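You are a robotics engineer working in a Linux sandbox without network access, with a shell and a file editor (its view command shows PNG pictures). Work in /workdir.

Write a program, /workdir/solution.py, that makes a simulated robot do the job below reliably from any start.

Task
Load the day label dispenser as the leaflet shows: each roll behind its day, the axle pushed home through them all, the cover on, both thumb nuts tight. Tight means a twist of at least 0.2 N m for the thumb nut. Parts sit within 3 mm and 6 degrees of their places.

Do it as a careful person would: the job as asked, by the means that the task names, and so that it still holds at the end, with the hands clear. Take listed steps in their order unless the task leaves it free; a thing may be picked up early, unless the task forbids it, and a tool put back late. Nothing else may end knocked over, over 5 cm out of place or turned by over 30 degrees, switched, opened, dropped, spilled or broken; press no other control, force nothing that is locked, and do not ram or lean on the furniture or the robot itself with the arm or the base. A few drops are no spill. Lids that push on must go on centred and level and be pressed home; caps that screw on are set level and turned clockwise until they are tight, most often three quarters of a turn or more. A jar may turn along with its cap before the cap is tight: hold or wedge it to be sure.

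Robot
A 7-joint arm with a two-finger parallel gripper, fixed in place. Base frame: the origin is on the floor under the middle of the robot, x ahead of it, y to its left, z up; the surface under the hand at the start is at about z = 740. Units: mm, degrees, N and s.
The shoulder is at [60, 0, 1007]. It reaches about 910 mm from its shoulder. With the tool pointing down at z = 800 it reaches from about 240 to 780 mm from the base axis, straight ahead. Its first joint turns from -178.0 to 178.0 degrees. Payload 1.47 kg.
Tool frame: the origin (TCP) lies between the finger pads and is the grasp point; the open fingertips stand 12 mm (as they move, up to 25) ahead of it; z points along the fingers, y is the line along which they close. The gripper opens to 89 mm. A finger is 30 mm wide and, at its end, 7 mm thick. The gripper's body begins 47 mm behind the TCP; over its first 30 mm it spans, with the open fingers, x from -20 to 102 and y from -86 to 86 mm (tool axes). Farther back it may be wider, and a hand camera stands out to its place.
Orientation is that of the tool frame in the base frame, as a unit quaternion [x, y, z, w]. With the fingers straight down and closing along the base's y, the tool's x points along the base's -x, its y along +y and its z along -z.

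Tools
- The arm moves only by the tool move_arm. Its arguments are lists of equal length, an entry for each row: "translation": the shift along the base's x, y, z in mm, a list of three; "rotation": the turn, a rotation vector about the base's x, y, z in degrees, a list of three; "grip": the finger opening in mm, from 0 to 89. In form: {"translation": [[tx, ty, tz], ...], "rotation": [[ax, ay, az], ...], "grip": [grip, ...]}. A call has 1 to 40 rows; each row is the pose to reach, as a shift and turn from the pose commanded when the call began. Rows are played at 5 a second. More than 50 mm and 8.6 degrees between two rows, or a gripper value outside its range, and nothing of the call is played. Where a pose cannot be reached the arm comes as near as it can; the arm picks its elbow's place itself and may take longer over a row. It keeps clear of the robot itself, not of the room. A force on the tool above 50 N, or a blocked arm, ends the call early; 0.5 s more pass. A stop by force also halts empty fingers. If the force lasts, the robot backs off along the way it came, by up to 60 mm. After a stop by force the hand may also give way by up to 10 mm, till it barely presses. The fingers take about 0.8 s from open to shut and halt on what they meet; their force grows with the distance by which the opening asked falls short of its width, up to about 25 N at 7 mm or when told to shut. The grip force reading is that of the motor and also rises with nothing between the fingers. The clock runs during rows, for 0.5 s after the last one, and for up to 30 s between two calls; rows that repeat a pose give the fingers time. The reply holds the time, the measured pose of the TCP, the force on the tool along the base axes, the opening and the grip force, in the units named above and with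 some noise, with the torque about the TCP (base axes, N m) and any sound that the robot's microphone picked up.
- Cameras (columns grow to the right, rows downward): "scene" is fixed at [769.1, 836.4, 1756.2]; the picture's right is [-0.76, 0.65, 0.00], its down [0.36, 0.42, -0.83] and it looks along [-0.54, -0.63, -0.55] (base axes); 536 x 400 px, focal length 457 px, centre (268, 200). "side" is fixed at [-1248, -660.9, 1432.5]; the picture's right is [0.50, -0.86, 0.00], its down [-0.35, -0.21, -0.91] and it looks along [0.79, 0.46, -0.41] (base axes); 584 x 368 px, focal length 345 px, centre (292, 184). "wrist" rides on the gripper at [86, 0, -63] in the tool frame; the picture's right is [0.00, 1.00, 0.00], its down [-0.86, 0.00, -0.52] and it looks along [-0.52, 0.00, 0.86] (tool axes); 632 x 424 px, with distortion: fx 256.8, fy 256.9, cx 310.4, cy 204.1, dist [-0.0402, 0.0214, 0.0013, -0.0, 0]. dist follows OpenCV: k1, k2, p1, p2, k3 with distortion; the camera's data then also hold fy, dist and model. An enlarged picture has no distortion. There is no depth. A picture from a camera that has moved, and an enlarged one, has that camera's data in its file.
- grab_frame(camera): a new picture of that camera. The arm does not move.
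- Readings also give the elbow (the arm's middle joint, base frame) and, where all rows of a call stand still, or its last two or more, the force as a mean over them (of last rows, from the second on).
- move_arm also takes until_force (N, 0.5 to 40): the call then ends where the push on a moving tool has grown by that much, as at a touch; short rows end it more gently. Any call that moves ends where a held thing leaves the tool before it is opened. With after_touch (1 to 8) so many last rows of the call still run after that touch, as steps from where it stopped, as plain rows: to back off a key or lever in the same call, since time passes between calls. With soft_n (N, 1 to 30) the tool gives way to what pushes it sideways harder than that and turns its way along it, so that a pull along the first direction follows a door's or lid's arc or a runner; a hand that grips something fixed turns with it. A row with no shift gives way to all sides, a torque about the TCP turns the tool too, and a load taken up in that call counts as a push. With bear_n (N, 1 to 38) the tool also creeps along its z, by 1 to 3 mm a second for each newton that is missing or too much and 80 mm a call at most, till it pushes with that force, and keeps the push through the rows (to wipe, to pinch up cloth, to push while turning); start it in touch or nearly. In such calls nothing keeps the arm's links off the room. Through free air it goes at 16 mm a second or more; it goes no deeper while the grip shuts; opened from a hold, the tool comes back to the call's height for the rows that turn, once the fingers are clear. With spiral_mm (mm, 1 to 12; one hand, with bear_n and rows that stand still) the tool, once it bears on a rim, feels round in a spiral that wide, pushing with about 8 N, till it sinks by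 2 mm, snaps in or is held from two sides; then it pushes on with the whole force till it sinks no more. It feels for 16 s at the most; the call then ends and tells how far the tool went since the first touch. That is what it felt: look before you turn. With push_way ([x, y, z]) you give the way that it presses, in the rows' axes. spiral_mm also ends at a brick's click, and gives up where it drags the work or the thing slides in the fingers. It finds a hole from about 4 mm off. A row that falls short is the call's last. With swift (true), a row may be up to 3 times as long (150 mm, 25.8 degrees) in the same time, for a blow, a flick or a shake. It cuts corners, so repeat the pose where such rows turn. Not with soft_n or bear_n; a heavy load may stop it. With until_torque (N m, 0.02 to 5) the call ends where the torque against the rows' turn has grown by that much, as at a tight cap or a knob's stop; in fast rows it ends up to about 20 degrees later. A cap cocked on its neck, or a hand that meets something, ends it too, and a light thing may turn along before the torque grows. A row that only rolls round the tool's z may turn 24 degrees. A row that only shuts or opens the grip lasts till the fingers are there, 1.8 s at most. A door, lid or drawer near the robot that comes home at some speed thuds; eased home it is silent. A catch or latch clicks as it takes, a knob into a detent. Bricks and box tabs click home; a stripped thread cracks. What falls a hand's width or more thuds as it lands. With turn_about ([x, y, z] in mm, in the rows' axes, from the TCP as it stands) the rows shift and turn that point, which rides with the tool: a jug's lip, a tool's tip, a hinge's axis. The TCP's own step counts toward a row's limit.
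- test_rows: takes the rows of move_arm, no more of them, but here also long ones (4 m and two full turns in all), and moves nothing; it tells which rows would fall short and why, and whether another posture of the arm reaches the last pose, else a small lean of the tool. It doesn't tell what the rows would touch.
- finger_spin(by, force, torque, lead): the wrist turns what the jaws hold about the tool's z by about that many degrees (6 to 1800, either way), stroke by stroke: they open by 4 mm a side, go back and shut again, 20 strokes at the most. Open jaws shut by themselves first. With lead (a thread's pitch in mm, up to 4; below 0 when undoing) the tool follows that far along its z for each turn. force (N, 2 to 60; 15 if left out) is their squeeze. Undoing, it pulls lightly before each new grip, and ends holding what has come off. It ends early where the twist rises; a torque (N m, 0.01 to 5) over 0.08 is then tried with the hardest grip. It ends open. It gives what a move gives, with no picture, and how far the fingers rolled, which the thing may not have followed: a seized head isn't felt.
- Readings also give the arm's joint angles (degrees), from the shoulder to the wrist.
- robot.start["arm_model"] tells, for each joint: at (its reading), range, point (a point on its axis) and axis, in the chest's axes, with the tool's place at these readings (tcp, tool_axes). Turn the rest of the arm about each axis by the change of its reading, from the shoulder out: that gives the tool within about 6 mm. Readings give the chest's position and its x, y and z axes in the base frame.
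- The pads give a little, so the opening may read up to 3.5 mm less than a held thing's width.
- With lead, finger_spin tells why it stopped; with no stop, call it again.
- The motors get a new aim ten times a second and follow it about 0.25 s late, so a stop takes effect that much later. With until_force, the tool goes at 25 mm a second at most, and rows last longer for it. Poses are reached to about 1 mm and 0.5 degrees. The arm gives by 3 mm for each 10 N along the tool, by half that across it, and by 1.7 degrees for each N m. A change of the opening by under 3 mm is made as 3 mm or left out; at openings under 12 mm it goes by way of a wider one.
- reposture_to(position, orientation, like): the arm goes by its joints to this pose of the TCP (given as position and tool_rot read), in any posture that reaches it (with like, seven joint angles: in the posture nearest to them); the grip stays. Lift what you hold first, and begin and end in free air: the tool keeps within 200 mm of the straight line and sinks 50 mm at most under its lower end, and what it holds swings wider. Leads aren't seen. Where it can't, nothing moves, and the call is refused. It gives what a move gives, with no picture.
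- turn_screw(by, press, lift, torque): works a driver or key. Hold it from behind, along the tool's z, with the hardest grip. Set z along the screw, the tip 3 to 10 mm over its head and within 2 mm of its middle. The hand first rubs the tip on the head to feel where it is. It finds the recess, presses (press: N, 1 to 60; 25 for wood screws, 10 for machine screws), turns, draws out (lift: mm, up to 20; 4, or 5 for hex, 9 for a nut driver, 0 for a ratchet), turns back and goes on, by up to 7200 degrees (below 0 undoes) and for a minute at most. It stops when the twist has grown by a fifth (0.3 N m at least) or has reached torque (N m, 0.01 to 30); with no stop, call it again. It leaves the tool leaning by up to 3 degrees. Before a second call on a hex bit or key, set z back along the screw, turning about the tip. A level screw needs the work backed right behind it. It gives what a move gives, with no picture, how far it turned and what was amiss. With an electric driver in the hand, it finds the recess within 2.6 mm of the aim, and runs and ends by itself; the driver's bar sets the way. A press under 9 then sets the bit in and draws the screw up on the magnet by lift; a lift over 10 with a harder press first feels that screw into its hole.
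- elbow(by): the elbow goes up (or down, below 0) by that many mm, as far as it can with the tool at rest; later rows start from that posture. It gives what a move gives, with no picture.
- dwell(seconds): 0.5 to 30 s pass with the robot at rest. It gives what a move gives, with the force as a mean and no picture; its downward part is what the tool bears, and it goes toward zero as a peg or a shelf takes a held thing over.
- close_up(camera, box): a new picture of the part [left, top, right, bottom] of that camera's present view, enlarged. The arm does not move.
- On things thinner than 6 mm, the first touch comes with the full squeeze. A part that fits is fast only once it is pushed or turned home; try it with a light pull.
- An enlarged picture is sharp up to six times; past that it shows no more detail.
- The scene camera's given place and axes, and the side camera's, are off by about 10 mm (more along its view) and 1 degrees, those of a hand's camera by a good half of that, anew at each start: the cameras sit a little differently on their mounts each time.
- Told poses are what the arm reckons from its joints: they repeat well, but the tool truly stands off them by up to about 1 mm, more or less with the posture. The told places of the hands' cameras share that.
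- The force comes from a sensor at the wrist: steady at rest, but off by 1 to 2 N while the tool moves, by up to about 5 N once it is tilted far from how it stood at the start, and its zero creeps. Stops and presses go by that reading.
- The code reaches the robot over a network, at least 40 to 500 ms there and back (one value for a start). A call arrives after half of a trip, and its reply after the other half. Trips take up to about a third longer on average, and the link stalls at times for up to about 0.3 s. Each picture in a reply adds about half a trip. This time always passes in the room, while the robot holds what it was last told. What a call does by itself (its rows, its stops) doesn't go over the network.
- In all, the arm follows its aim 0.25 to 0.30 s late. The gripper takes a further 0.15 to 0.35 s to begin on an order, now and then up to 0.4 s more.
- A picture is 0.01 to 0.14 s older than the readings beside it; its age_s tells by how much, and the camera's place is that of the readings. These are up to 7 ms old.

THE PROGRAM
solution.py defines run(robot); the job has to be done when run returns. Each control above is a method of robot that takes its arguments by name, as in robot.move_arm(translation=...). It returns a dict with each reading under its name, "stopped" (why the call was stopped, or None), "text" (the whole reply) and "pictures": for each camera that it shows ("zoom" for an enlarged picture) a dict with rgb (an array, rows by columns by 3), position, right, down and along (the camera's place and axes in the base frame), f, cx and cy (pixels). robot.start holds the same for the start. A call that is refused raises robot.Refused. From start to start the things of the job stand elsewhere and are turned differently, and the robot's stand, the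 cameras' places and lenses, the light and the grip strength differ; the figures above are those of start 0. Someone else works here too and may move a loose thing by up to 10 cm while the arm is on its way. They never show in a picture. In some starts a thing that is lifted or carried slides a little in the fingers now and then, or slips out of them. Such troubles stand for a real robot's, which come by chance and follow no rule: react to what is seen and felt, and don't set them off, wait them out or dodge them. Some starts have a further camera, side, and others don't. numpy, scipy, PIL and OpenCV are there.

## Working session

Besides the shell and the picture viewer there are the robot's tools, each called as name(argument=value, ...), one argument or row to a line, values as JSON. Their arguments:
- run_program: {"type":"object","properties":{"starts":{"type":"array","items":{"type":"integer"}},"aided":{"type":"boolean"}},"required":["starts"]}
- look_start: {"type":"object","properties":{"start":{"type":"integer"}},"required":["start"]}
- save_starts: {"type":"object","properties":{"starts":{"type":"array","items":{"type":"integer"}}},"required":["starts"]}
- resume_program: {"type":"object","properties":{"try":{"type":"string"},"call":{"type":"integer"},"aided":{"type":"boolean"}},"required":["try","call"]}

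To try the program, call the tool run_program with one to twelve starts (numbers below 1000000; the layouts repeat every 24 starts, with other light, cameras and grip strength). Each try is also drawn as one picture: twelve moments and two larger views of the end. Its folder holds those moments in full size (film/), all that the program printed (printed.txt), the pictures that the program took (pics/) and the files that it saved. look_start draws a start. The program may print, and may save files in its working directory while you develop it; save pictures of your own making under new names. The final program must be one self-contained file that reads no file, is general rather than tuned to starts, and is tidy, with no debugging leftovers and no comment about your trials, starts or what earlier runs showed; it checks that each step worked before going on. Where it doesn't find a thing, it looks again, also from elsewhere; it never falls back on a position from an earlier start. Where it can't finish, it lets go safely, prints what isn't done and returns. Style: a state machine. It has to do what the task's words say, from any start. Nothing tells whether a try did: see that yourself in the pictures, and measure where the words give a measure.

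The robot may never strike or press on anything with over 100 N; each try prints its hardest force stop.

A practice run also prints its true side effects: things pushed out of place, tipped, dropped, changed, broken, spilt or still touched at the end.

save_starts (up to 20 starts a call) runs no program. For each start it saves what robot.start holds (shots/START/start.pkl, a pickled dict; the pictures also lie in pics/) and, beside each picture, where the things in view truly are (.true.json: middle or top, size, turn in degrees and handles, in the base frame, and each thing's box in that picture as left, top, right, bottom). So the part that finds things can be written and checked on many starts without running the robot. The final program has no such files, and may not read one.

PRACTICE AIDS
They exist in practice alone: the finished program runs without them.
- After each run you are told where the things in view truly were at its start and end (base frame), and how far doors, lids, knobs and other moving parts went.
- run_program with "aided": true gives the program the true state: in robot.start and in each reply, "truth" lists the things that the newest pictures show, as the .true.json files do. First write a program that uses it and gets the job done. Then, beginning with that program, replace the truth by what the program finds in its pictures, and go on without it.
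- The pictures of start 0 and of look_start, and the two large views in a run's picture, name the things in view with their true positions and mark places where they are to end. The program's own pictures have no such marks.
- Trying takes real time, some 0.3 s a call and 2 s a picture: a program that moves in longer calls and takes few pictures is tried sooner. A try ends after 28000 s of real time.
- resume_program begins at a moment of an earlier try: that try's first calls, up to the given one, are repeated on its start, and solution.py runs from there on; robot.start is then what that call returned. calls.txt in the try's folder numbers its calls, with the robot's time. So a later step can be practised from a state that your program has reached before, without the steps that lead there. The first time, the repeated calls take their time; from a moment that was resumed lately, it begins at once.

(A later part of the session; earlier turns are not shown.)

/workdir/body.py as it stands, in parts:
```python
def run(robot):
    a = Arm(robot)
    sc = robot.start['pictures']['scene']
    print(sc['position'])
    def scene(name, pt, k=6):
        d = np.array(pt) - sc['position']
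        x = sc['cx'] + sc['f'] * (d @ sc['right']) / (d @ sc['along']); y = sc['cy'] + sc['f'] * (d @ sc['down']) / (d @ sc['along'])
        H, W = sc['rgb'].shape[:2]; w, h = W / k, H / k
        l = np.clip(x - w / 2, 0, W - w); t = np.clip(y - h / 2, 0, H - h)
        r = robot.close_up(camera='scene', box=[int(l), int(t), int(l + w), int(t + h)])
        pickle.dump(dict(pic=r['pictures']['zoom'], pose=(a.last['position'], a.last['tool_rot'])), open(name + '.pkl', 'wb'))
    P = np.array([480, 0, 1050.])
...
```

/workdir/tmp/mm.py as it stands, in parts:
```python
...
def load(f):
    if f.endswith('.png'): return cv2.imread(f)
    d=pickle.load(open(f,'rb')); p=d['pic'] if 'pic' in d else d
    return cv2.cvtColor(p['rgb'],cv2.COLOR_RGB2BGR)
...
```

View /workdir/tmp/a.png

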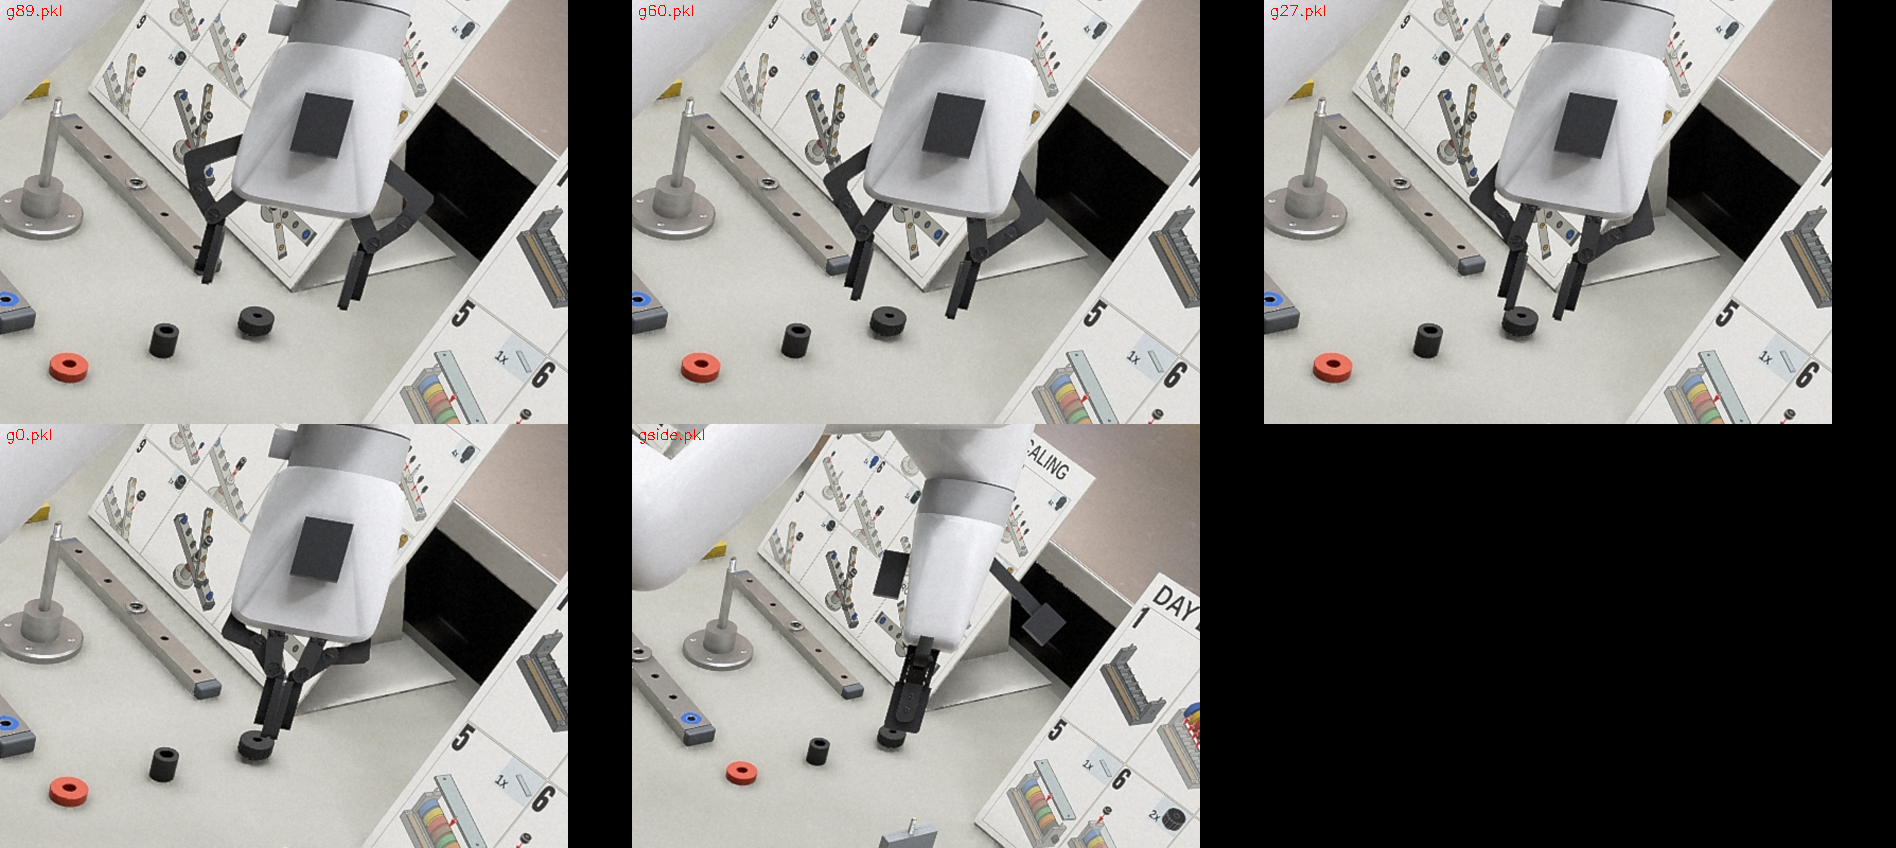

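```bash
mkdir -p /workdir/src; cd /workdir/src; cat > a_base.py <<'E'
"""Loads the day label dispenser: seven rolls, the axle, the cover and two thumb nuts.

The day strip on the dispenser gives the dispenser's frame and calibrates the
hand camera.  That frame has its origin on the table under the middle of the
axle, u along the axle toward MON, v toward the day strip and z up.  A state
machine then looks for each part, fits it, and checks it before going on.
Units: mm, degrees, N.
"""
import cv2
import numpy as np
from scipy.optimize import least_squares
from scipy.spatial.transform import Rotation

# The arm and its hand.
SHOULDER = np.array([60.0, 0.0, 1007.0])
ARM_SPAN = 641.0            # shoulder to wrist centre, with the elbow still a little bent
WRIST_BACK, WRIST_SIDE = 247.0, 76.0
LENS = np.array([86.0, 0.0, -63.0])
LENS_ALONG = np.array([-0.517, 0.0, 0.856])
TABLE_NOMINAL = 740.0
OPEN = 89.0

# The dispenser, in its own frame.
DAYS = ('blue', 'yellow', 'red', 'brown', 'green', 'orange', 'black')
BAY_U = 93.0 - 31.0 * np.arange(7)
BASE_TOP = 20.0
LABEL_V, LABEL_HALF = 43.8, (13.4, 9.6)
WALL_IN, WALL_OUT, WALL_HALF, WALL_TOP = 110.0, 123.5, 30.0, 77.5
BORE_Z = 46.0
STUD_U, STUD_TOP = 117.0, 95.5

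EX, EY, EZ = np.eye(3)


def unit(v):
    return v / np.linalg.norm(v, axis=-1, keepdims=True)


def wrap(angle):
    return (angle + 180.0) % 360.0 - 180.0


def turn(vector):
    """The matrix of a rotation vector in degrees."""
    return Rotation.from_rotvec(vector, degrees=True).as_matrix()


def turn_between(start, end):
    """The rotation vector, in degrees, that takes one orientation to another."""
    return Rotation.from_matrix(end @ start.T).as_rotvec(degrees=True)


def level(heading):
    """The horizontal unit vector with this heading."""
    return np.array([np.cos(np.radians(heading)), np.sin(np.radians(heading)), 0.0])


def heading_of(v):
    return float(np.degrees(np.arctan2(v[1], v[0])))


def attitude(heading, lean=0.0, side=0.0):
    """A tool orientation: fingers down with the camera toward `heading`, then the
    fingers swung toward that heading by `lean` and to the left of it by `side`."""
    x = level(heading)
    y = np.cross(-EZ, x)
    return turn(lean * y) @ turn(side * x) @ np.column_stack([x, y, -EZ])


def split(R):
    """An orientation as the heading of the upright tool and the tilt that follows."""
    axis = np.cross(-EZ, R[:, 2])
    size = np.linalg.norm(axis)
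    tilt = axis / max(size, 1e-9) * np.degrees(np.arctan2(size, -R[2, 2]))
    return heading_of((turn(-tilt) @ R)[:, 0]), tilt


def azimuth(p):
    return heading_of(p - SHOULDER)


def stretch(p, R):
    """How far the wrist centre is from the shoulder at this tool pose."""
    d = p - WRIST_BACK * R[:, 2] - SHOULDER
    along = d @ R[:, 2]
    return float(np.hypot(along, np.sqrt(max(d @ d - along ** 2, 0.0)) - WRIST_SIDE))


def wrist_roll(p, R):
    """Roughly the last joint's angle: zero with the camera facing away from the shoulder."""
    d = R.T @ (p - SHOULDER)
    return heading_of(d)


def in_reach(p, R, margin=0.0):
    d = R.T @ (p - SHOULDER)
    return (300.0 < stretch(p, R) < ARM_SPAN - margin and abs(wrist_roll(p, R)) < 155.0
            and np.hypot(d[0], d[1]) > 170.0)


def lean_into_reach(p, R):
    """The orientation, tipped away from the shoulder as far as the reach demands."""
    axis = np.cross(level(azimuth(p)), EZ)
    for angle in np.arange(0.0, 70.0, 1.0):
        tipped = turn(angle * axis) @ R
        if stretch(p, tipped) <= ARM_SPAN:
            return tipped
    return R


def tip_ahead(opening):
    """How far the fingertips stand ahead of the TCP: they swing on 55 mm links."""
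    return float(np.sqrt(55.0 ** 2 - (opening / 2.0 - 9.0) ** 2) - 29.9)


class Frame:
    """A rigid placement: `out` takes its coordinates to the parent's, `into` back."""

    def __init__(self, origin, axes):
        self.origin, self.axes = np.asarray(origin, float), np.asarray(axes, float)

    def out(self, points):
        return np.asarray(points, float) @ self.axes.T + self.origin

    def into(self, points):
        return (np.asarray(points, float) - self.origin) @ self.axes

    def carry(self, inner):
        return Frame(self.out(inner.origin), self.axes @ inner.axes)

    def holding(self, other):
        return Frame(self.into(other.origin), self.axes.T @ other.axes)

    @property
    def heading(self):
        return heading_of(self.axes[:, 0])


def flat_frame(origin, heading):
    return Frame(origin, turn(heading * EZ))


class Trouble(Exception):
    """A step did not work out; the state machine decides what follows."""


class Hand:
    """The arm and gripper, driven by absolute poses."""

    def __init__(self, robot):
        self.robot = robot
        self.grip = OPEN
        self.note(robot.start)
        self.aim_p, self.aim_R = self.p, self.R

    def note(self, reply):
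        self.reply = reply
        self.p = np.array(reply['position'], float)
        self.R = Rotation.from_quat(reply['tool_rot']).as_matrix()
        self.width = float(reply['grip_width'])
        self.force = np.array(reply.get('mean force', reply['force']), float)
        self.moment = np.array(reply['moment'], float)

    def resync(self, reply):
        """Takes over a reply after which the arm's aim is no longer the last row."""
        self.note(reply)
        self.aim_p, self.aim_R = self.p, self.R

    @property
    def frame(self):
        return Frame(self.p, self.R)

    def play(self, poses, grip=None, **options):
        """Runs through the poses; tells whether it got to the last without a stop."""
        if grip is not None:
            self.grip = float(np.clip(grip, 0.0, OPEN))
        for first in range(0, len(poses), 40):
            part = poses[first:first + 40]
            reply = self.robot.move_arm(
                translation=[(p - self.aim_p).tolist() for p, _ in part],
                rotation=[turn_between(self.aim_R, R).tolist() for _, R in part],
                grip=[self.grip] * len(part), **options)
            if reply['stopped'] or 'out of reach' in reply['text']:
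                self.resync(reply)
                return False
            if 'bear_n' in options or 'soft_n' in options:
                self.resync(reply)
            else:
                self.note(reply)
                self.aim_p, self.aim_R = part[-1]
        return True

    def line(self, p=None, R=None, step=30.0, rest=0, **options):
        """Goes straight to a pose, by `step` mm a row, and stays for `rest` rows."""
        p = self.aim_p if p is None else np.asarray(p, float)
        R = self.aim_R if R is None else R
        shift, spin = p - self.aim_p, turn_between(self.aim_R, R)
        n = int(np.ceil(max(np.linalg.norm(shift) / step, np.linalg.norm(spin) / min(7.0, step), 1)))
        parts = [(i + 1) / n for i in range(n)] + [1.0] * rest
        return self.play([(self.aim_p + k * shift, turn(k * spin) @ self.aim_R) for k in parts], **options)

    def shift(self, by, **options):
        return self.line(self.aim_p + by, **options)

    def swing(self, start, end, step):
        """Poses from one to another around the shoulder, never rolling the wrist over its end."""
        (p0, R0), (p1, R1) = start, end
        (h0, tilt0), (h1, tilt1) = split(R0), split(R1)
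        a0, da = azimuth(p0), wrap(azimuth(p1) - azimuth(p0))
        roll0, roll1 = wrap(h0 - a0), wrap(h1 - a0 - da)
        r0, r1 = (np.linalg.norm((p - SHOULDER)[:2]) for p in (p0, p1))
        length = np.linalg.norm([r1 - r0, np.radians(da) * max(r0, r1), p1[2] - p0[2]])
        angle = abs(roll1 - roll0 + da) + np.linalg.norm(tilt1 - tilt0)
        n = int(np.ceil(max(length / step, angle / 6.0, 1)))
        poses = []
        for k in np.arange(1, n) / n:
            p = SHOULDER + (r0 + k * (r1 - r0)) * level(a0 + k * da)
            p[2] = p0[2] + k * (p1[2] - p0[2])
            R = turn(tilt0 + k * (tilt1 - tilt0)) @ attitude(a0 + k * da + roll0 + k * (roll1 - roll0))
            poses.append((p, lean_into_reach(p, R)))
        return poses + [(p1, R1)]

    def travel(self, p, R, height, step=40.0, grip=None):
        """Goes to a pose through free air, no lower than `height` while it goes across."""
        stops = [(self.aim_p, self.aim_R)]
        for q, Q in (stops[0], (p, R)):
            if q[2] < height:
                above = np.array([q[0], q[1], height])
                stops.append((above, lean_into_reach(above, Q)))
        stops.append((np.asarray(p, float), R))
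        poses = [stops[0]]
        for end in stops[1:]:
            for q, Q in self.swing(poses[-1], end, step):
                q0, Q0 = poses[-1]
                spin = turn_between(Q0, Q)
                n = int(np.ceil(max(np.linalg.norm(spin) / 8.0, np.linalg.norm(q - q0) / 48.0, 1)))
                poses += [(q0 + (q - q0) * k / n, turn(spin * k / n) @ Q0) for k in range(1, n + 1)]
        if not self.play(poses[1:] + poses[-1:], grip=grip):
            raise Trouble('the arm was stopped on its way: %s' % (self.reply['stopped'] or 'out of reach'))
        self.trim()

    def trim(self):
        """In free air: takes out what has crept in between the aim and the reading."""
        p, R = self.aim_p, self.aim_R
        if np.abs(self.p - p).max() > 0.75 or np.linalg.norm(turn_between(self.R, R)) > 0.35:
            self.aim_p, self.aim_R = self.p, self.R
            self.line(p, R, rest=1)

    def set_grip(self, opening):
        self.line(grip=opening, rest=3)

    def feel(self):
        """The steady force on the tool."""
        self.line(rest=2)
        return self.force
E
cat > b_view.py <<'E'


class View:
    """An enlarged picture of the hand camera, with the camera's corrected place."""

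    def __init__(self, picture, tool, opening, mount):
        self.rgb = picture['rgb']
        self.f = float(picture['f'])
        self.centre = np.array([picture['cx'], picture['cy']], float) - 0.5
        left, _, right = np.linalg.svd(np.column_stack([picture[k] for k in ('right', 'down', 'along')]))
        self.told = Frame(picture['position'], left @ right)
        self.tool, self.opening = tool, opening
        self.remount(mount)
        self.free = self.clear_of_fingers()

    def remount(self, mount):
        self.camera = self.told.carry(mount)

    def project(self, points, camera=None):
        q = (camera or self.camera).into(points)
        return q[..., :2] / np.maximum(q[..., 2:], 1.0) * self.f + self.centre

    def rays(self, pixels):
        q = (np.asarray(pixels, float) - self.centre) / self.f
        return unit(np.concatenate([q, np.ones_like(q[..., :1])], -1) @ self.camera.axes.T)

    def on_level(self, pixels, z):
        """Where the pixels' rays meet the level plane at height z."""
        rays = self.rays(pixels)
        return self.camera.origin + rays * (z - self.camera.origin[2]) / np.minimum(rays[..., 2:], -1e-3)

    def scale_at(self, point):
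        """Pixels to the millimetre at a point."""
        return self.f / max(self.camera.into(point)[2], 1.0)

    def outline(self, points):
        """The mask of the convex outline of a set of points."""
        mask = np.zeros(self.rgb.shape[:2], np.uint8)
        pixels = np.clip(self.project(points), -4000, 4000)
        cv2.fillConvexPoly(mask, cv2.convexHull(np.round(pixels * 4).astype(np.int32)), 1, shift=2)
        return mask.astype(bool)

    def clear_of_fingers(self, margin=None):
        if margin is None:
            margin = 1.2 if np.any(self.camera.origin != self.told.origin) else 7.0
        tip, inner = tip_ahead(self.opening), self.opening / 2.0
        blocks = [((-20, 20), (-52, 52), (-75, -47))]
        for s in (-1, 1):
            blocks.append(((-15, 15), (s * inner, s * (inner + 7)), (tip - 42, tip)))
            blocks.append(((-8, 8), (s * inner, s * (inner + 13)), (tip - 42, tip - 8)))
            blocks.append(((-15, 15), (s * min(inner - 2, 14), s * (inner + 42)), (tip - 80, tip - 56)))
            blocks.append(((-15, 15), (s * (inner - 3), s * (inner + 24)), (tip - 58, tip - 38)))
        free = np.ones(self.rgb.shape[:2], bool)
        for spans in blocks:
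            free &= ~self.outline(self.tool.out(corners(*[(min(a) - margin, max(a) + margin) for a in spans])))
        return free

    def sample(self, image, pixels):
        """The image at the pixels (rows by columns by 2); NaN where it does not show the scene."""
        pixels = np.clip(pixels, -10, 5000).astype(np.float32)
        x, y = pixels[..., 0], pixels[..., 1]
        values = cv2.remap(image.astype(np.float32), x, y, cv2.INTER_LINEAR)
        seen = cv2.remap(self.free.astype(np.float32), x, y, cv2.INTER_LINEAR) > 0.99
        values[~seen] = np.nan
        return values

    def plan(self, image, frame, us, vs, z):
        """The image as laid flat on the plane z of a frame; rows follow vs, columns us."""
        u, v = np.meshgrid(us, vs)
        return self.sample(image, self.project(frame.out(np.dstack([u, v, np.full_like(u, z)]))))


def corners(xs, ys, zs):
    return np.array([(x, y, z) for x in xs for y in ys for z in zs], float)


def bell(x, middle, width):
    return np.exp(-0.5 * ((x - middle) / width) ** 2)


def ramp(x, low, high):
    return np.clip((x - low) / (high - low), 0.0, 1.0)


def balanced(view):
    """The picture with its colour cast taken out and the bright neutral surfaces at one."""
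    rgb = cv2.GaussianBlur(view.rgb.astype(np.float32), (0, 0), 0.8)
    top, low = rgb.max(2), rgb.min(2)
    plain = view.free & (top - low < 0.22 * top) & (top < 253)
    if plain.sum() < 500:
        return rgb / 230.0
    plain &= top >= np.percentile(top[plain], 60)
    return rgb / np.median(rgb[plain], axis=0)


def hue_sat_val(rgb):
    return cv2.split(cv2.cvtColor(np.ascontiguousarray(rgb, np.float32), cv2.COLOR_RGB2HSV))


HUES = {'blue': (220, 16), 'yellow': (55, 10), 'red': (358, 9), 'green': (135, 18), 'orange': (27, 9)}


def label_maps(view):
    """How much each pixel looks like each of the brightly coloured day labels."""
    hue, sat, _ = hue_sat_val(balanced(view))
    return {name: bell(wrap(hue - middle), 0, width) * ramp(sat, 0.1, 0.3) for name, (middle, width) in HUES.items()}


def find_strip(view, centre, half, headings, res):
    """Searches around `centre` for the row of day labels: (score, the dispenser's frame)."""
    ground = flat_frame(centre, 0.0)
    steps = np.arange(-half, half + res / 2, res)
    size = max(3, int(14 / res) | 1)
    maps = {}
    for name, image in label_maps(view).items():
        flat = np.nan_to_num(view.plan(image, ground, steps, steps, BASE_TOP))
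        maps[name] = np.log(cv2.blur(flat, (size, size)) + 0.03)
    best = (-np.inf, None)
    for heading in headings:
        total = 0.0
        for name, image in maps.items():
            dx, dy, _ = BAY_U[DAYS.index(name)] * level(heading) / res
            total = total + cv2.warpAffine(image, np.array([[1, 0, -dx], [0, 1, -dy]]), image.shape[::-1],
                                           borderValue=np.log(0.03))
        total = cv2.GaussianBlur(total, (0, 0), 2.5 / res)
        row, col = np.unravel_index(total.argmax(), total.shape)
        if total[row, col] > best[0]:
            origin = ground.out([steps[col], steps[row], 0.0]) - LABEL_V * level(heading + 90)
            best = (total[row, col], flat_frame(origin, heading))
    return float(np.exp(best[0] / len(maps))), best[1]


def steps_along(profiles, offsets, span):
    """For each row of profiles, where it rises most steeply and by how much."""
    slope = np.nan_to_num(profiles[:, 2 * span:] - profiles[:, :-2 * span], nan=-1e3)
    slope[np.isnan(profiles).any(1)] = -1e3
    peak = np.clip(slope.argmax(1), 1, slope.shape[1] - 2)
    rows = np.arange(len(slope))
    before, at, after = (slope[rows, peak + k] for k in (-1, 0, 1))
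    fine = np.clip(0.5 * (after - before) / np.maximum(2 * at - before - after, 1e-6), -1, 1)
    inside = (at >= before) & (at >= after)
    return offsets[peak + span] + fine * (offsets[1] - offsets[0]), np.where(inside, at, 0.0)


def label_edges(view, frame, reach):
    """Measures the labels' borders: points of the dispenser, pixel normals and the pixels found."""
    points, normals = [], []
    for u in BAY_U:
        for s in (-1, 1):
            for k in np.linspace(-0.75, 0.75, 5):
                points += [(u + s * LABEL_HALF[0], LABEL_V + k * LABEL_HALF[1], BASE_TOP),
                           (u + k * LABEL_HALF[0], LABEL_V + s * LABEL_HALF[1], BASE_TOP)]
                normals += [s * EX, s * EY]
    points, normals = np.array(points), np.array(normals)
    offsets = np.arange(-reach - 0.6, reach + 0.65, 0.1)
    darkest = cv2.GaussianBlur(view.rgb.min(2).astype(np.float32), (0, 0), 0.7)
    profiles = view.sample(darkest, view.project(frame.out(points[:, None] + offsets[:, None] * normals[:, None])))
    found, strength = steps_along(profiles, offsets, 5)
    good = (strength > 18) & ~behind_walls(frame.into(view.camera.origin), points)
    hits = points + found[:, None] * normals
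    pixels = view.project(frame.out(hits))
    tangent = unit(view.project(frame.out(hits + np.cross(EZ, normals))) - pixels)
    across = tangent[:, ::-1] * [1, -1] / view.scale_at(frame.out([0, LABEL_V, BASE_TOP]))
    return points[good], across[good], pixels[good]


def behind_walls(eye, points, margin=4.0):
    """Which of the points (dispenser frame) an end wall hides from the eye."""
    k = np.linspace(0.03, 0.6, 40)[:, None, None]
    u, v, z = np.abs(points + k * (eye - points)).transpose(2, 0, 1)
    return ((u > WALL_IN - margin) & (u < WALL_OUT + margin) & (v < WALL_HALF + margin)
            & (z < WALL_TOP + margin)).any(0)


def calibrate(views, guesses):
    """Fits the camera's mount and the dispenser's frame to the label borders in all views."""
    start = guesses[0]

    def unpack(x):
        return (Frame(x[:3], turn(x[3:6])), flat_frame(start.origin + x[6:9], start.heading + x[9]),
                x[10:].reshape(-1, 3))

    def misfit(x):
        mount, frame, wobble = unpack(x)
        parts = [((view.project(frame.out(points) + off, view.told.carry(mount)) - pixels) * across).sum(1) / 0.25
                 for view, (points, across, pixels), off in zip(views, edges, wobble)]
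        height = (frame.origin[2] - TABLE_NOMINAL) / 3.0
        return np.concatenate(parts + [x[:3] / 6.0, x[3:6] / 0.8, [height], wobble.ravel() / 0.08])

    x = np.zeros(10 + 3 * len(views))
    for reach in (3.0, 1.5, 1.0):
        edges = [label_edges(view, guess, reach) for view, guess in zip(views, guesses)]
        x = least_squares(misfit, x, loss='soft_l1', x_scale='jac', max_nfev=25).x
        mount, frame, wobble = unpack(x)
        for view in views:
            view.remount(mount)
        guesses = [frame] * len(views)
    count = sum(len(e[0]) for e in edges)
    error = float(np.median(np.abs(misfit(x)[:count]))) * 0.25 if count else np.inf
    return mount, frame, error, count


class Eye:
    """The hand camera."""

    def __init__(self, robot, hand):
        self.robot, self.hand = robot, hand
        self.mount = Frame(np.zeros(3), np.eye(3))
        picture = robot.start['pictures']['wrist']
        self.size = np.array(picture['rgb'].shape[1::-1], float)
        self.f, self.centre = picture['f'], np.array([picture['cx'], picture['cy']])
        self.in_tool = hand.frame.holding(View(picture, hand.frame, hand.width, self.mount).told)

    def look(self, points=None):
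        """A picture, enlarged to the given points if there are any."""
        low, high = np.zeros(2), self.size
        if points is not None:
            q = self.hand.frame.carry(self.in_tool).carry(self.mount).into(points)
            q = q[:, :2] / np.maximum(q[:, 2:], 1.0)
            pixels = np.clip(q * (1 - 0.02 * np.minimum((q ** 2).sum(1), 1.5))[:, None] * self.f + self.centre, 0, self.size)
            part = np.clip((np.ptp(pixels, axis=0) / self.size).max(), 1 / 6.0, 1.0)
            low = np.clip((pixels.min(0) + pixels.max(0) - part * self.size) / 2, 0, (1 - part) * self.size)
            high = low + part * self.size
        reply = self.robot.close_up(camera='wrist', box=[int(k) for k in (*low, *high)])
        return View(reply['pictures']['zoom'], self.hand.frame, self.hand.width, self.mount)


def viewpoint(target, distance, R, off_axis=0.0):
    """The TCP that shows the target at this distance, `off_axis` degrees clear of the picture's middle."""
    return target - R @ (LENS + distance * turn(off_axis * EY) @ LENS_ALONG)
E
cd ..; cat > tmp/t1.py <<'E'
import sys,pickle,json,glob,time
exec(open('src/a_base.py').read()+open('src/b_view.py').read())
np.set_printoptions(precision=1,suppress=True)
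def truthD(th):
    g=lambda n:[t for t in th if t['name']==n][0]
    red=np.array(g('red label roll')['centre']); br=np.array(g('brown label roll')['centre'])
    h=round(heading_of(br-red)/45)*45
    o=red+374*level(h)-35*level(h+90); o[2]=740
    return flat_frame(o,h)
for i in range(24):
    s=pickle.load(open(f'shots/{i}/start.pkl','rb'))
    th=sum([json.load(open(f))['things'] for f in glob.glob(f'shots/{i}/pics/*.true.json')],[])
    D=truthD(th)
    p=dict(s['pictures']['wrist']); K=np.array([[p['f'],0,p['cx']],[0,p['fy'],p['cy']],[0,0,1]])
    p['rgb']=cv2.undistort(p['rgb'],K,p['dist'])
    v=View(p,Frame(s['position'],Rotation.from_quat(s['tool_rot']).as_matrix()),89,Frame(np.zeros(3),np.eye(3)))
    t=time.time()
    c=v.camera.origin.copy(); c[2]=740
    sc,F=find_strip(v,c,600,np.arange(0,360,5),4.0)
    print(i,round(sc,2),D.into(F.origin),wrap(F.heading-D.heading),round(time.time()-t,2))
E
python3 tmp/t1.py
```

```text
0 0.9 [-0.2 -4.8  0. ] 0.0 0.28
1 0.91 [-1.8 -0.8  0. ] 0.0 0.29
2 0.92 [-6.8 -6.6  0. ] 0.0 0.28
3 0.91 [ 6.8 -1.4  0. ] 0.0 0.29
4 0.92 [-1.9 -2.9  0. ] 0.0 0.26
5 0.9 [-1.7  5.7  0. ] 0.0 0.27
6 0.48 [-7.8  6.   0. ] 0.0 0.27
7 0.88 [-4.   1.8  0. ] 0.0 0.27
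8 0.9 [ 2.  -3.8  0. ] 0.0 0.29
9 0.39 [-0.7 -1.1  0. ] -5.0 0.29
10 0.86 [ 1.6 -3.4  0. ] 0.0 0.31
11 0.85 [-4.8  3.8  0. ] 0.0 0.28
12 0.82 [-2.5 -7.1  0. ] 0.0 0.27
13 0.17 [-326.    43.3    0. ] 140.0 0.28
14 0.18 [-306.9   32.1    0. ] 140.0 0.28
15 0.23 [-317.3   25.2    0. ] 135.0 0.27
16 0.47 [-1.1 -8.6  0. ] 5.0 0.27
17 0.9 [-2.1  5.2  0. ] 0.0 0.27
18 0.24 [8.2 1.1 0. ] 0.0 0.26
19 0.26 [-303.3    1.8    0. ] 135.0 0.27
20 0.23 [-311.1  -98.3    0. ] -10.0 0.28
21 0.19 [-4.7  1.3  0. ] 5.0 0.28
22 0.92 [6.1 7.3 0. ] 0.0 0.27
23 0.89 [-3.1 -5.2  0. ] 0.0 0.28
```

```bash
cd /workdir/src; cat > c_room.py <<'E'


def box_distance(points, frame, half):
    q = np.abs(frame.into(points)) - half
    return np.linalg.norm(np.maximum(q, 0.0), axis=-1) + np.minimum(q.max(-1), 0.0)


def drum_distance(points, frame, radius, half):
    """Distance to a cylinder about the frame's first axis."""
    q = frame.into(points)
    q = np.stack([np.abs(q[..., 0]) - half, np.hypot(q[..., 1], q[..., 2]) - radius], -1)
    return np.linalg.norm(np.maximum(q, 0.0), axis=-1) + np.minimum(q.max(-1), 0.0)


def block(us, vs, zs):
    low, high = np.array([us, vs, zs], float).T
    frame = flat_frame((low + high) / 2, 0.0)
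    return lambda points: box_distance(points, frame, (high - low) / 2)


def leaflet_distance(points):
    """The room behind the dispenser that is left to the leaflet on its easel."""
    face = (points[..., 1] + 140.0) * 0.83 + points[..., 2] * 0.56
    return np.maximum(np.maximum(face, points[..., 2] - 275.0), -400.0 - points[..., 0])


FIXTURES = [block((-122.5, 122.5), (-36, 56), (0, BASE_TOP)),
            block((-WALL_IN, WALL_IN), (-22.5, 22.5), (0, 36)),
            block((WALL_IN, WALL_OUT), (-WALL_HALF, WALL_HALF), (0, WALL_TOP)),
            block((-WALL_OUT, -WALL_IN), (-WALL_HALF, WALL_HALF), (0, WALL_TOP)),
            block((STUD_U - 3, STUD_U + 3), (-3, 3), (0, STUD_TOP)),
            block((-STUD_U - 3, -STUD_U + 3), (-3, 3), (0, STUD_TOP)),
            leaflet_distance]


def skin(xs, ys, zs, gap):
    """Points over the surface of a box."""
    spans = [np.linspace(a, b, int(np.ceil(abs(b - a) / gap)) + 1) for a, b in (xs, ys, zs)]
    grid = np.stack(np.meshgrid(*spans, indexing='ij'), -1)
    inner = np.zeros(grid.shape[:3], bool)
    inner[1:-1, 1:-1, 1:-1] = True
    return grid[~inner]


HAND_BODY = np.vstack([skin((-20, 20), (-50, 50), (-77, -47), 8), skin((-30, 30), (-52, 52), (-110, -77), 12),
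                       skin((-52, 42), (-45, 45), (-150, -90), 14), skin((-45, 45), (-58, 45), (-290, -150), 22),
                       skin((70, 104), (-16, 16), (-84, -48), 8), skin((35, 80), (-8, 8), (-120, -78), 12)])


def hand_points(opening):
    """Points over the gripper and wrist, in the tool frame."""
    tip, inner = tip_ahead(opening), opening / 2.0
    finger = [skin((-15, 15), (inner, inner + 7), (tip - 42, tip), 4)]
    for up, out in ((8, 12), (18, 14), (30, 18), (42, 23), (54, 28), (62, 37), (70, 45), (85, 42)):
        finger.append(skin((-8, 8), (inner + 7, inner + out), (tip - up, tip - up), 6))
    finger = np.vstack(finger)
    return np.vstack([finger, finger * [1, -1, 1], HAND_BODY])


def clearance(points, obstacles):
    """How far points of the dispenser frame stay from the obstacles."""
    return min(float(distance(points).min()) for distance in obstacles)
E
cat > e_job.py <<'E'


class Job:
    def __init__(self, robot):
        self.robot = robot
        self.hand = Hand(robot)
        self.eye = Eye(robot, self.hand)
        self.frame = None

    def clear_at(self, p, R, opening=OPEN, obstacles=FIXTURES):
        return clearance(self.frame.into(Frame(p, R).out(hand_points(opening))), obstacles)

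    def go(self, p, R, grip=None, height=165.0, step=40.0):
        self.hand.travel(p, R, self.frame.origin[2] + height, step, grip)

    def vantage(self, target, distance, sight=-EZ, heading=None, off_axis=12.0):
        """A safe pose that shows the target (dispenser frame), as nearly along `sight` as can be."""
        target = self.frame.out(target)
        sight = self.frame.axes @ unit(np.asarray(sight, float))
        options = []
        for roll in range(-135, 136, 15):
            for lean in range(-10, 61, 10):
                for side in (-20, -10, 0, 10, 20):
                    R = attitude(azimuth(target) + roll, lean, side)
                    p = viewpoint(target, distance, R, off_axis)
                    if in_reach(p, R, 3.0):
                        off = np.degrees(np.arccos(np.clip(unit(target - p - R @ LENS) @ sight, -1, 1)))
                        want = heading_of(self.hand.R[:, 0]) if heading is None else self.frame.heading + heading
                        twist = abs(wrap(azimuth(target) + roll - want))
                        options.append((off + (0.08 if heading is None else 0.5) * twist + 0.2 * abs(side), p, R))
        for _, p, R in sorted(options, key=lambda option: option[0]):
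            if self.frame.into(p)[2] > 105.0 and self.clear_at(p, R) > 25.0:
                return p, R
        raise Trouble('no place from which to look')

    def locate(self):
        """Finds the day strip, first from where the hand stands, then from above."""
        hand = self.hand
        everywhere = np.arange(0.0, 360.0, 5.0)

        def search():
            view = self.eye.look()
            return find_strip(view, np.append(view.camera.origin[:2], TABLE_NOMINAL), 600.0, everywhere, 4.0)

        score, guess = search()
        first = azimuth(guess.origin if score > 0.12 else hand.p)
        radius = np.linalg.norm((guess.origin - SHOULDER)[:2]) if score > 0.35 else 560.0
        for offset in (0, 35, -35, 70, -70, 105, -105):
            R = attitude(first + offset, 25.0)
            p = SHOULDER + np.clip(radius - 80.0, 420.0, 600.0) * level(first + offset)
            p[2] = TABLE_NOMINAL + 345.0
            hand.travel(p, R, p[2], grip=OPEN)
            score, guess = search()
            if score > 0.45:
                view = self.eye.look(guess.out(corners((-170, 170), (-10, 100), (BASE_TOP,))))
                score, self.frame = find_strip(view, guess.origin, 170.0, guess.heading + np.arange(-6, 7), 1.5)
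                if score > 0.5:
                    return 'calibrate'
        raise Trouble('the dispenser was not found')

    def calibrate(self):
        """Views the day strip from all round, for the camera's mount and the dispenser's frame."""
        strip = np.array([0.0, LABEL_V, BASE_TOP])
        outward = wrap(azimuth(self.frame.origin) - self.frame.heading)
        views, guesses = [], []
        for roll, distance, sight, off_axis in ((0, 230, (0, -0.1, -1), 5), (60, 330, (0.5, 0, -1), 18),
                                                (130, 210, (0, -0.6, -1), 0), (90, 220, (-0.4, -0.1, -1), 12),
                                                (0, 320, (0, 0.2, -1), 22), (-60, 210, (0.3, -0.5, -1), 10),
                                                (-130, 300, (0, -0.3, -1), 5), (-90, 220, (0, 0.1, -1), 15)):
            self.go(*self.vantage(strip, distance, sight, outward + roll, off_axis), height=220.0)
            view = self.eye.look(self.frame.out(corners((-120, 120), (25, 63), (BASE_TOP,))))
            score, guess = find_strip(view, self.frame.out(strip * [1, 1, 0]), 125.0,
                                      self.frame.heading + np.arange(-3, 3.1, 0.5), 1.0)
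            if score > 0.2 and np.linalg.norm(guess.origin - self.frame.origin) < 25.0:
                views.append(view)
                guesses.append(guess)
        if len(views) < 5:
            raise Trouble('the day strip was not seen from enough sides')
        mount, frame, error, count = calibrate(views, guesses)
        if error > 0.25 or count < 300:
            raise Trouble('the views of the day strip do not agree')
        self.eye.mount, self.frame = mount, frame
        print('calibrated: %d border points, %.2f mm apart' % (count, error))
        return 'survey'
E
cat > dev.py <<'E'


# ---- development only ----
import pickle, time, traceback
np.set_printoptions(precision=2, suppress=True, linewidth=160)
class Spy:
    def __init__(s, robot):
        s._r = robot; s.start = robot.start; s.Refused = robot.Refused; s.truth = {}; s.n = 0; s.t = 0; s.last = robot.start; s.verbose = False
        s.take(robot.start)
    def take(s, r):
        nuts = 0
        for t in r.get('truth') or []:
            k = t['name']
            if k == 'thumb nut':
                k = k + str(nuts); nuts += 1
            s.truth[k] = t
        s.fresh = r.get('truth')
        if 't' in r: s.t = r['t']; s.last = r
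    def __getattr__(s, k):
        f = getattr(s._r, k)
        def call(**kw):
            r = f(**kw); s.n += 1; s.take(r)
            if k not in ('close_up', 'grab_frame', 'test_rows'):
                extra = {a: b for a, b in r.items() if a not in ('stopped', 'text', 't', 'position', 'tool_rot', 'force', 'moment', 'grip_width', 'grip_force', 'joint angles', 'elbow', "joints allow a turn about the tool's z of", 'chest position', 'chest axes', 'truth', 'pictures', 'mean force')}
                if s.verbose or extra or r['stopped']:
                    J = JOB[0]
                    p = np.array(r['position']); F = np.array(r.get('mean force', r['force'])); M = np.array(r['moment'])
                    if J and J.frame is not None: p = J.frame.into(p); F = F @ J.frame.axes; M = M @ J.frame.axes
                    print(f"   [{s.n} t={s.t}] {k} p={p} F={F} M={M} w={r['grip_width']} gf={r['grip_force']}", r['stopped'] or '', extra or '')
            return r
        return call
JOB = [None]; TAG = ['']
_look = Eye.look
def look(self, points=None):
    v = _look(self, points)
    J = JOB[0]; v.n = self.robot.n
    fr = lambda f: None if f is None else (f.origin, f.axes)
    ok, jpg = cv2.imencode('.png', v.rgb[..., ::-1])
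    pickle.dump(dict(png=jpg, f=v.f, centre=v.centre, told=fr(v.told), tool=fr(v.tool), opening=v.opening, mount=fr(self.mount), frame=fr(J.frame), truth=self.robot.fresh, tag=TAG[0]), open('w%04d.pk' % self.robot.n, 'wb'))
    return v
Eye.look = look
def truth_frame(th):
    red = np.array(th['red label roll']['centre']); br = np.array(th['brown label roll']['centre'])
    h = round(heading_of(br - red) / 45) * 45
    o = red + 374 * level(h) - 35 * level(h + 90); o[2] = 740
    return flat_frame(o, h)
def tell(J, *names):
    for t in J.robot.fresh or []:
        if any(n in t['name'] for n in names):
            print('   TRUE', t['name'], J.frame.into(t['centre']), 'yaw', round(wrap(t['yaw'] - J.frame.heading), 1), 'tilt', t['tilt'], t['foot_top_z'], {k: v for k, v in t.items() if k not in ('name', 'centre', 'size', 'yaw', 'tilt', 'foot_top_z')} or '')
E
cat > x1.py <<'E'
def run(robot):
    robot = Spy(robot)
    J = Job(robot); JOB[0] = J
    TAG[0] = 'locate'; J.locate(); print('t', robot.t)
    T = truth_frame(robot.truth)
    print('coarse', T.into(J.frame.origin), wrap(J.frame.heading - T.heading))
    TAG[0] = 'calib'; J.calibrate(); print('t', robot.t)
    print('fine', T.into(J.frame.origin), wrap(J.frame.heading - T.heading), 'mount', J.eye.mount.origin, turn_between(np.eye(3), J.eye.mount.axes))
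    TAG[0] = 'survey'
    for tgt in ((-270, 60, 0), (0, 60, 0)):
        J.go(*J.vantage(np.array(tgt, float), 430, off_axis=10), height=220)
        J.eye.look()
        J.eye.look(J.frame.out(np.array(tgt) + corners((-170, 170), (-170, 170), (0,))))
    for k, t in list(robot.truth.items()):
        if k in ('black label roll', 'brown label roll', 'orange label roll', 'thumb nut0', 'axle rod', 'clear cover'):
            TAG[0] = k
            c = J.frame.into(t['centre']); big = k in ('axle rod', 'clear cover')
            J.go(*J.vantage(c, 260 if big else 200, heading=0, off_axis=18))
            h = 140 if big else 45
            J.eye.look(J.frame.out(c + corners((-h, h), (-h, h), (0,))))
    print('t', robot.t)
E
cat > ../mk.sh <<'E'
#!/bin/bash
cd /workdir/src; cat a_base.py b_view.py c_room.py d_*.py e_*.py 2>/dev/null > ../solution.py
for f in "$@"; do cat $f.py >> ../solution.py; done
python3 -m py_compile ../solution.py
E
chmod +x ../mk.sh; ../mk.sh dev x1
```

```text
(no output)
```

run_program(
  starts=[0,4,14],
  aided=true,
)

```text
start 0: the program ran to its end; ended at 78 s after 41 calls; force stops 0; side effects: none; picture: runs/006_start0/film.png
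truly, at the start (base frame, mm): blue label roll middle [161.0, -646.0, 770.0], turned -45.0 degrees; yellow label roll middle [281.0, -647.0, 770.0], turned -45.0 degrees; red label roll middle [121.0, -685.0, 770.0], turned -45.0 degrees; brown label roll middle [240.0, -567.0, 770.0], turned -45.0 degrees; green label roll middle [202.0, -726.0, 770.0], turned -45.0 degrees; orange label roll middle [200.0, -606.0, 770.0], turned -45.0 degrees; black label roll middle [241.0, -687.0, 770.0], turned -45.0 degrees; axle rod middle [248.0, -314.0, 748.0], turned -136.0 degrees; clear cover middle [482.0, -518.0, 755.0], turned -135.0 degrees; thumb nut middle [139.0, -453.0, 748.0], turned -171.0 degrees; thumb nut middle [109.0, -600.0, 748.0], turned 40.0 degrees
truly, at the end (base frame, mm): blue label roll middle [161.0, -646.0, 770.0], turned -45.0 degrees; yellow label roll middle [281.0, -647.0, 770.0], turned -45.0 degrees; red label roll middle [121.0, -685.0, 770.0], turned -45.0 degrees; brown label roll middle [240.0, -567.0, 770.0], turned -45.0 degrees; green label roll middle [202.0, -726.0, 770.0], turned -45.0 degrees; orange label roll middle [200.0, -606.0, 770.0], turned -45.0 degrees; black label roll middle [241.0, -687.0, 770.0], turned -45.0 degrees; axle rod middle [248.0, -314.0, 748.0], turned -136.0 degrees; clear cover middle [482.0, -518.0, 755.0], turned -135.0 degrees; thumb nut middle [139.0, -453.0, 748.0], turned -171.0 degrees; thumb nut middle [109.0, -600.0, 748.0], turned 40.0 degrees; day label leaflet middle [443.0, -782.0, 873.0], turned -134.0 degrees
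t 7.7
coarse [-2.27 -1.19  0.  ] 0.0
calibrated: 1103 border points, 0.17 mm apart
t 46.2
fine [ 0.19 -1.06 -0.12] 0.07713182519759698 mount [ 0.16 -1.06  8.29] [-0.05 -0.05 -0.27]
t 77.7

start 4: the program ran to its end; ended at 87 s after 44 calls; force stops 0; side effects: none; picture: runs/006_start4/film.png
truly, at the start (base frame, mm): blue label roll middle [570.0, -243.0, 770.0], turned 0.0 degrees; yellow label roll middle [656.0, -159.0, 770.0], turned 0.0 degrees; red label roll middle [570.0, -299.0, 770.0], turned 0.0 degrees; brown label roll middle [570.0, -131.0, 770.0], turned 0.0 degrees; green label roll middle [656.0, -271.0, 770.0], turned 0.0 degrees; orange label roll middle [570.0, -187.0, 770.0], turned 0.0 degrees; black label roll middle [656.0, -215.0, 770.0], turned 0.0 degrees; axle rod middle [504.0, 65.0, 757.0], turned -90.0 degrees; clear cover middle [700.0, 147.0, 755.0], turned -85.0 degrees; thumb nut middle [411.0, -29.0, 748.0], turned -139.0 degrees; thumb nut middle [452.0, -136.0, 748.0], turned 109.0 degrees
truly, at the end (base frame, mm): blue label roll middle [570.0, -243.0, 770.0], turned 0.0 degrees; yellow label roll middle [656.0, -159.0, 770.0], turned 0.0 degrees; red label roll middle [570.0, -299.0, 770.0], turned 0.0 degrees; brown label roll middle [570.0, -131.0, 770.0], turned 0.0 degrees; green label roll middle [656.0, -271.0, 770.0], turned 0.0 degrees; orange label roll middle [570.0, -187.0, 770.0], turned 0.0 degrees; black label roll middle [656.0, -215.0, 770.0], turned 0.0 degrees; axle rod middle [504.0, 65.0, 757.0], turned -90.0 degrees; clear cover middle [700.0, 147.0, 755.0], turned -85.0 degrees; thumb nut middle [411.0, -29.0, 748.0], turned -139.0 degrees; thumb nut middle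 [452.0, -136.0, 748.0], turned 109.0 degrees
t 8.4
coarse [-0.4  2.   0. ] 0.0
calibrated: 1081 border points, 0.12 mm apart
t 49.1
fine [-0.8   0.2   0.29] 0.15067507552839743 mount [ 0.84  0.29 11.66] [ 0.35  0.2  -0.23]
t 86.8

start 14: the program ran to its end; ended at 77 s after 45 calls; force stops 0; side effects: none; picture: runs/006_start14/film.png
truly, at the start (base frame, mm): blue label roll middle [457.0, 179.0, 770.0], turned -90.0 degrees; yellow label roll middle [541.0, 93.0, 770.0], turned -90.0 degrees; red label roll middle [401.0, 179.0, 770.0], turned -90.0 degrees; brown label roll middle [569.0, 179.0, 770.0], turned -90.0 degrees; green label roll middle [429.0, 93.0, 770.0], turned -90.0 degrees; orange label roll middle [513.0, 179.0, 770.0], turned -90.0 degrees; black label roll middle [485.0, 93.0, 770.0], turned -90.0 degrees; axle rod middle [843.0, 323.0, 748.0], turned -19.0 degrees; clear cover middle [719.0, 9.0, 753.0], turned 177.0 degrees; thumb nut middle [544.0, 255.0, 748.0], turned -178.0 degrees; thumb nut middle [492.0, 287.0, 748.0], turned 168.0 degrees; day label leaflet middle [610.0, -149.0, 873.0], turned 179.0 degrees
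truly, at the end (base frame, mm): blue label roll middle [457.0, 179.0, 770.0], turned -90.0 degrees; yellow label roll middle [541.0, 93.0, 770.0], turned -90.0 degrees; red label roll middle [401.0, 179.0, 770.0], turned -90.0 degrees; brown label roll middle [569.0, 179.0, 770.0], turned -90.0 degrees; green label roll middle [429.0, 93.0, 770.0], turned -90.0 degrees; orange label roll middle [513.0, 179.0, 770.0], turned -90.0 degrees; black label roll middle [485.0, 93.0, 770.0], turned -90.0 degrees; axle rod middle [843.0, 323.0, 748.0], turned -19.0 degrees; clear cover middle [719.0, 9.0, 753.0], turned 177.0 degrees; thumb nut middle [544.0, 255.0, 748.0], turned -178.0 degrees; thumb nut middle [492.0, 287.0, 748.0], turned 168.0 degrees; day label leaflet middle [610.0, -149.0, 873.0], turned 179.0 degrees
t 9.0
coarse [-22.33  -8.77   0.  ] -2.0
calibrated: 963 border points, 0.15 mm apart
t 46.4
fine [ 0.19 -0.75  0.32] 0.21828627992331917 mount [-4.82 -5.72 -6.64] [ 0.65  0.26 -0.41]
t 76.3
```

```bash
cd /workdir; for d in $(ls -d runs/* | tail -3); do echo $d; cut -c1-300 $d/printed.txt; done
```

```text
runs/006_start0
t 7.7
coarse [-2.27 -1.19  0.  ] 0.0
calibrated: 1103 border points, 0.17 mm apart
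t 46.2
fine [ 0.19 -1.06 -0.12] 0.07713182519759698 mount [ 0.16 -1.06  8.29] [-0.05 -0.05 -0.27]
t 77.7
runs/006_start14
t 9.0
coarse [-22.33  -8.77   0.  ] -2.0
calibrated: 963 border points, 0.15 mm apart
t 46.4
fine [ 0.19 -0.75  0.32] 0.21828627992331917 mount [-4.82 -5.72 -6.64] [ 0.65  0.26 -0.41]
t 76.3
runs/006_start4
t 8.4
coarse [-0.4  2.   0. ] 0.0
calibrated: 1081 border points, 0.12 mm apart
t 49.1
fine [-0.8   0.2   0.29] 0.15067507552839743 mount [ 0.84  0.29 11.66] [ 0.35  0.2  -0.23]
t 86.8
```

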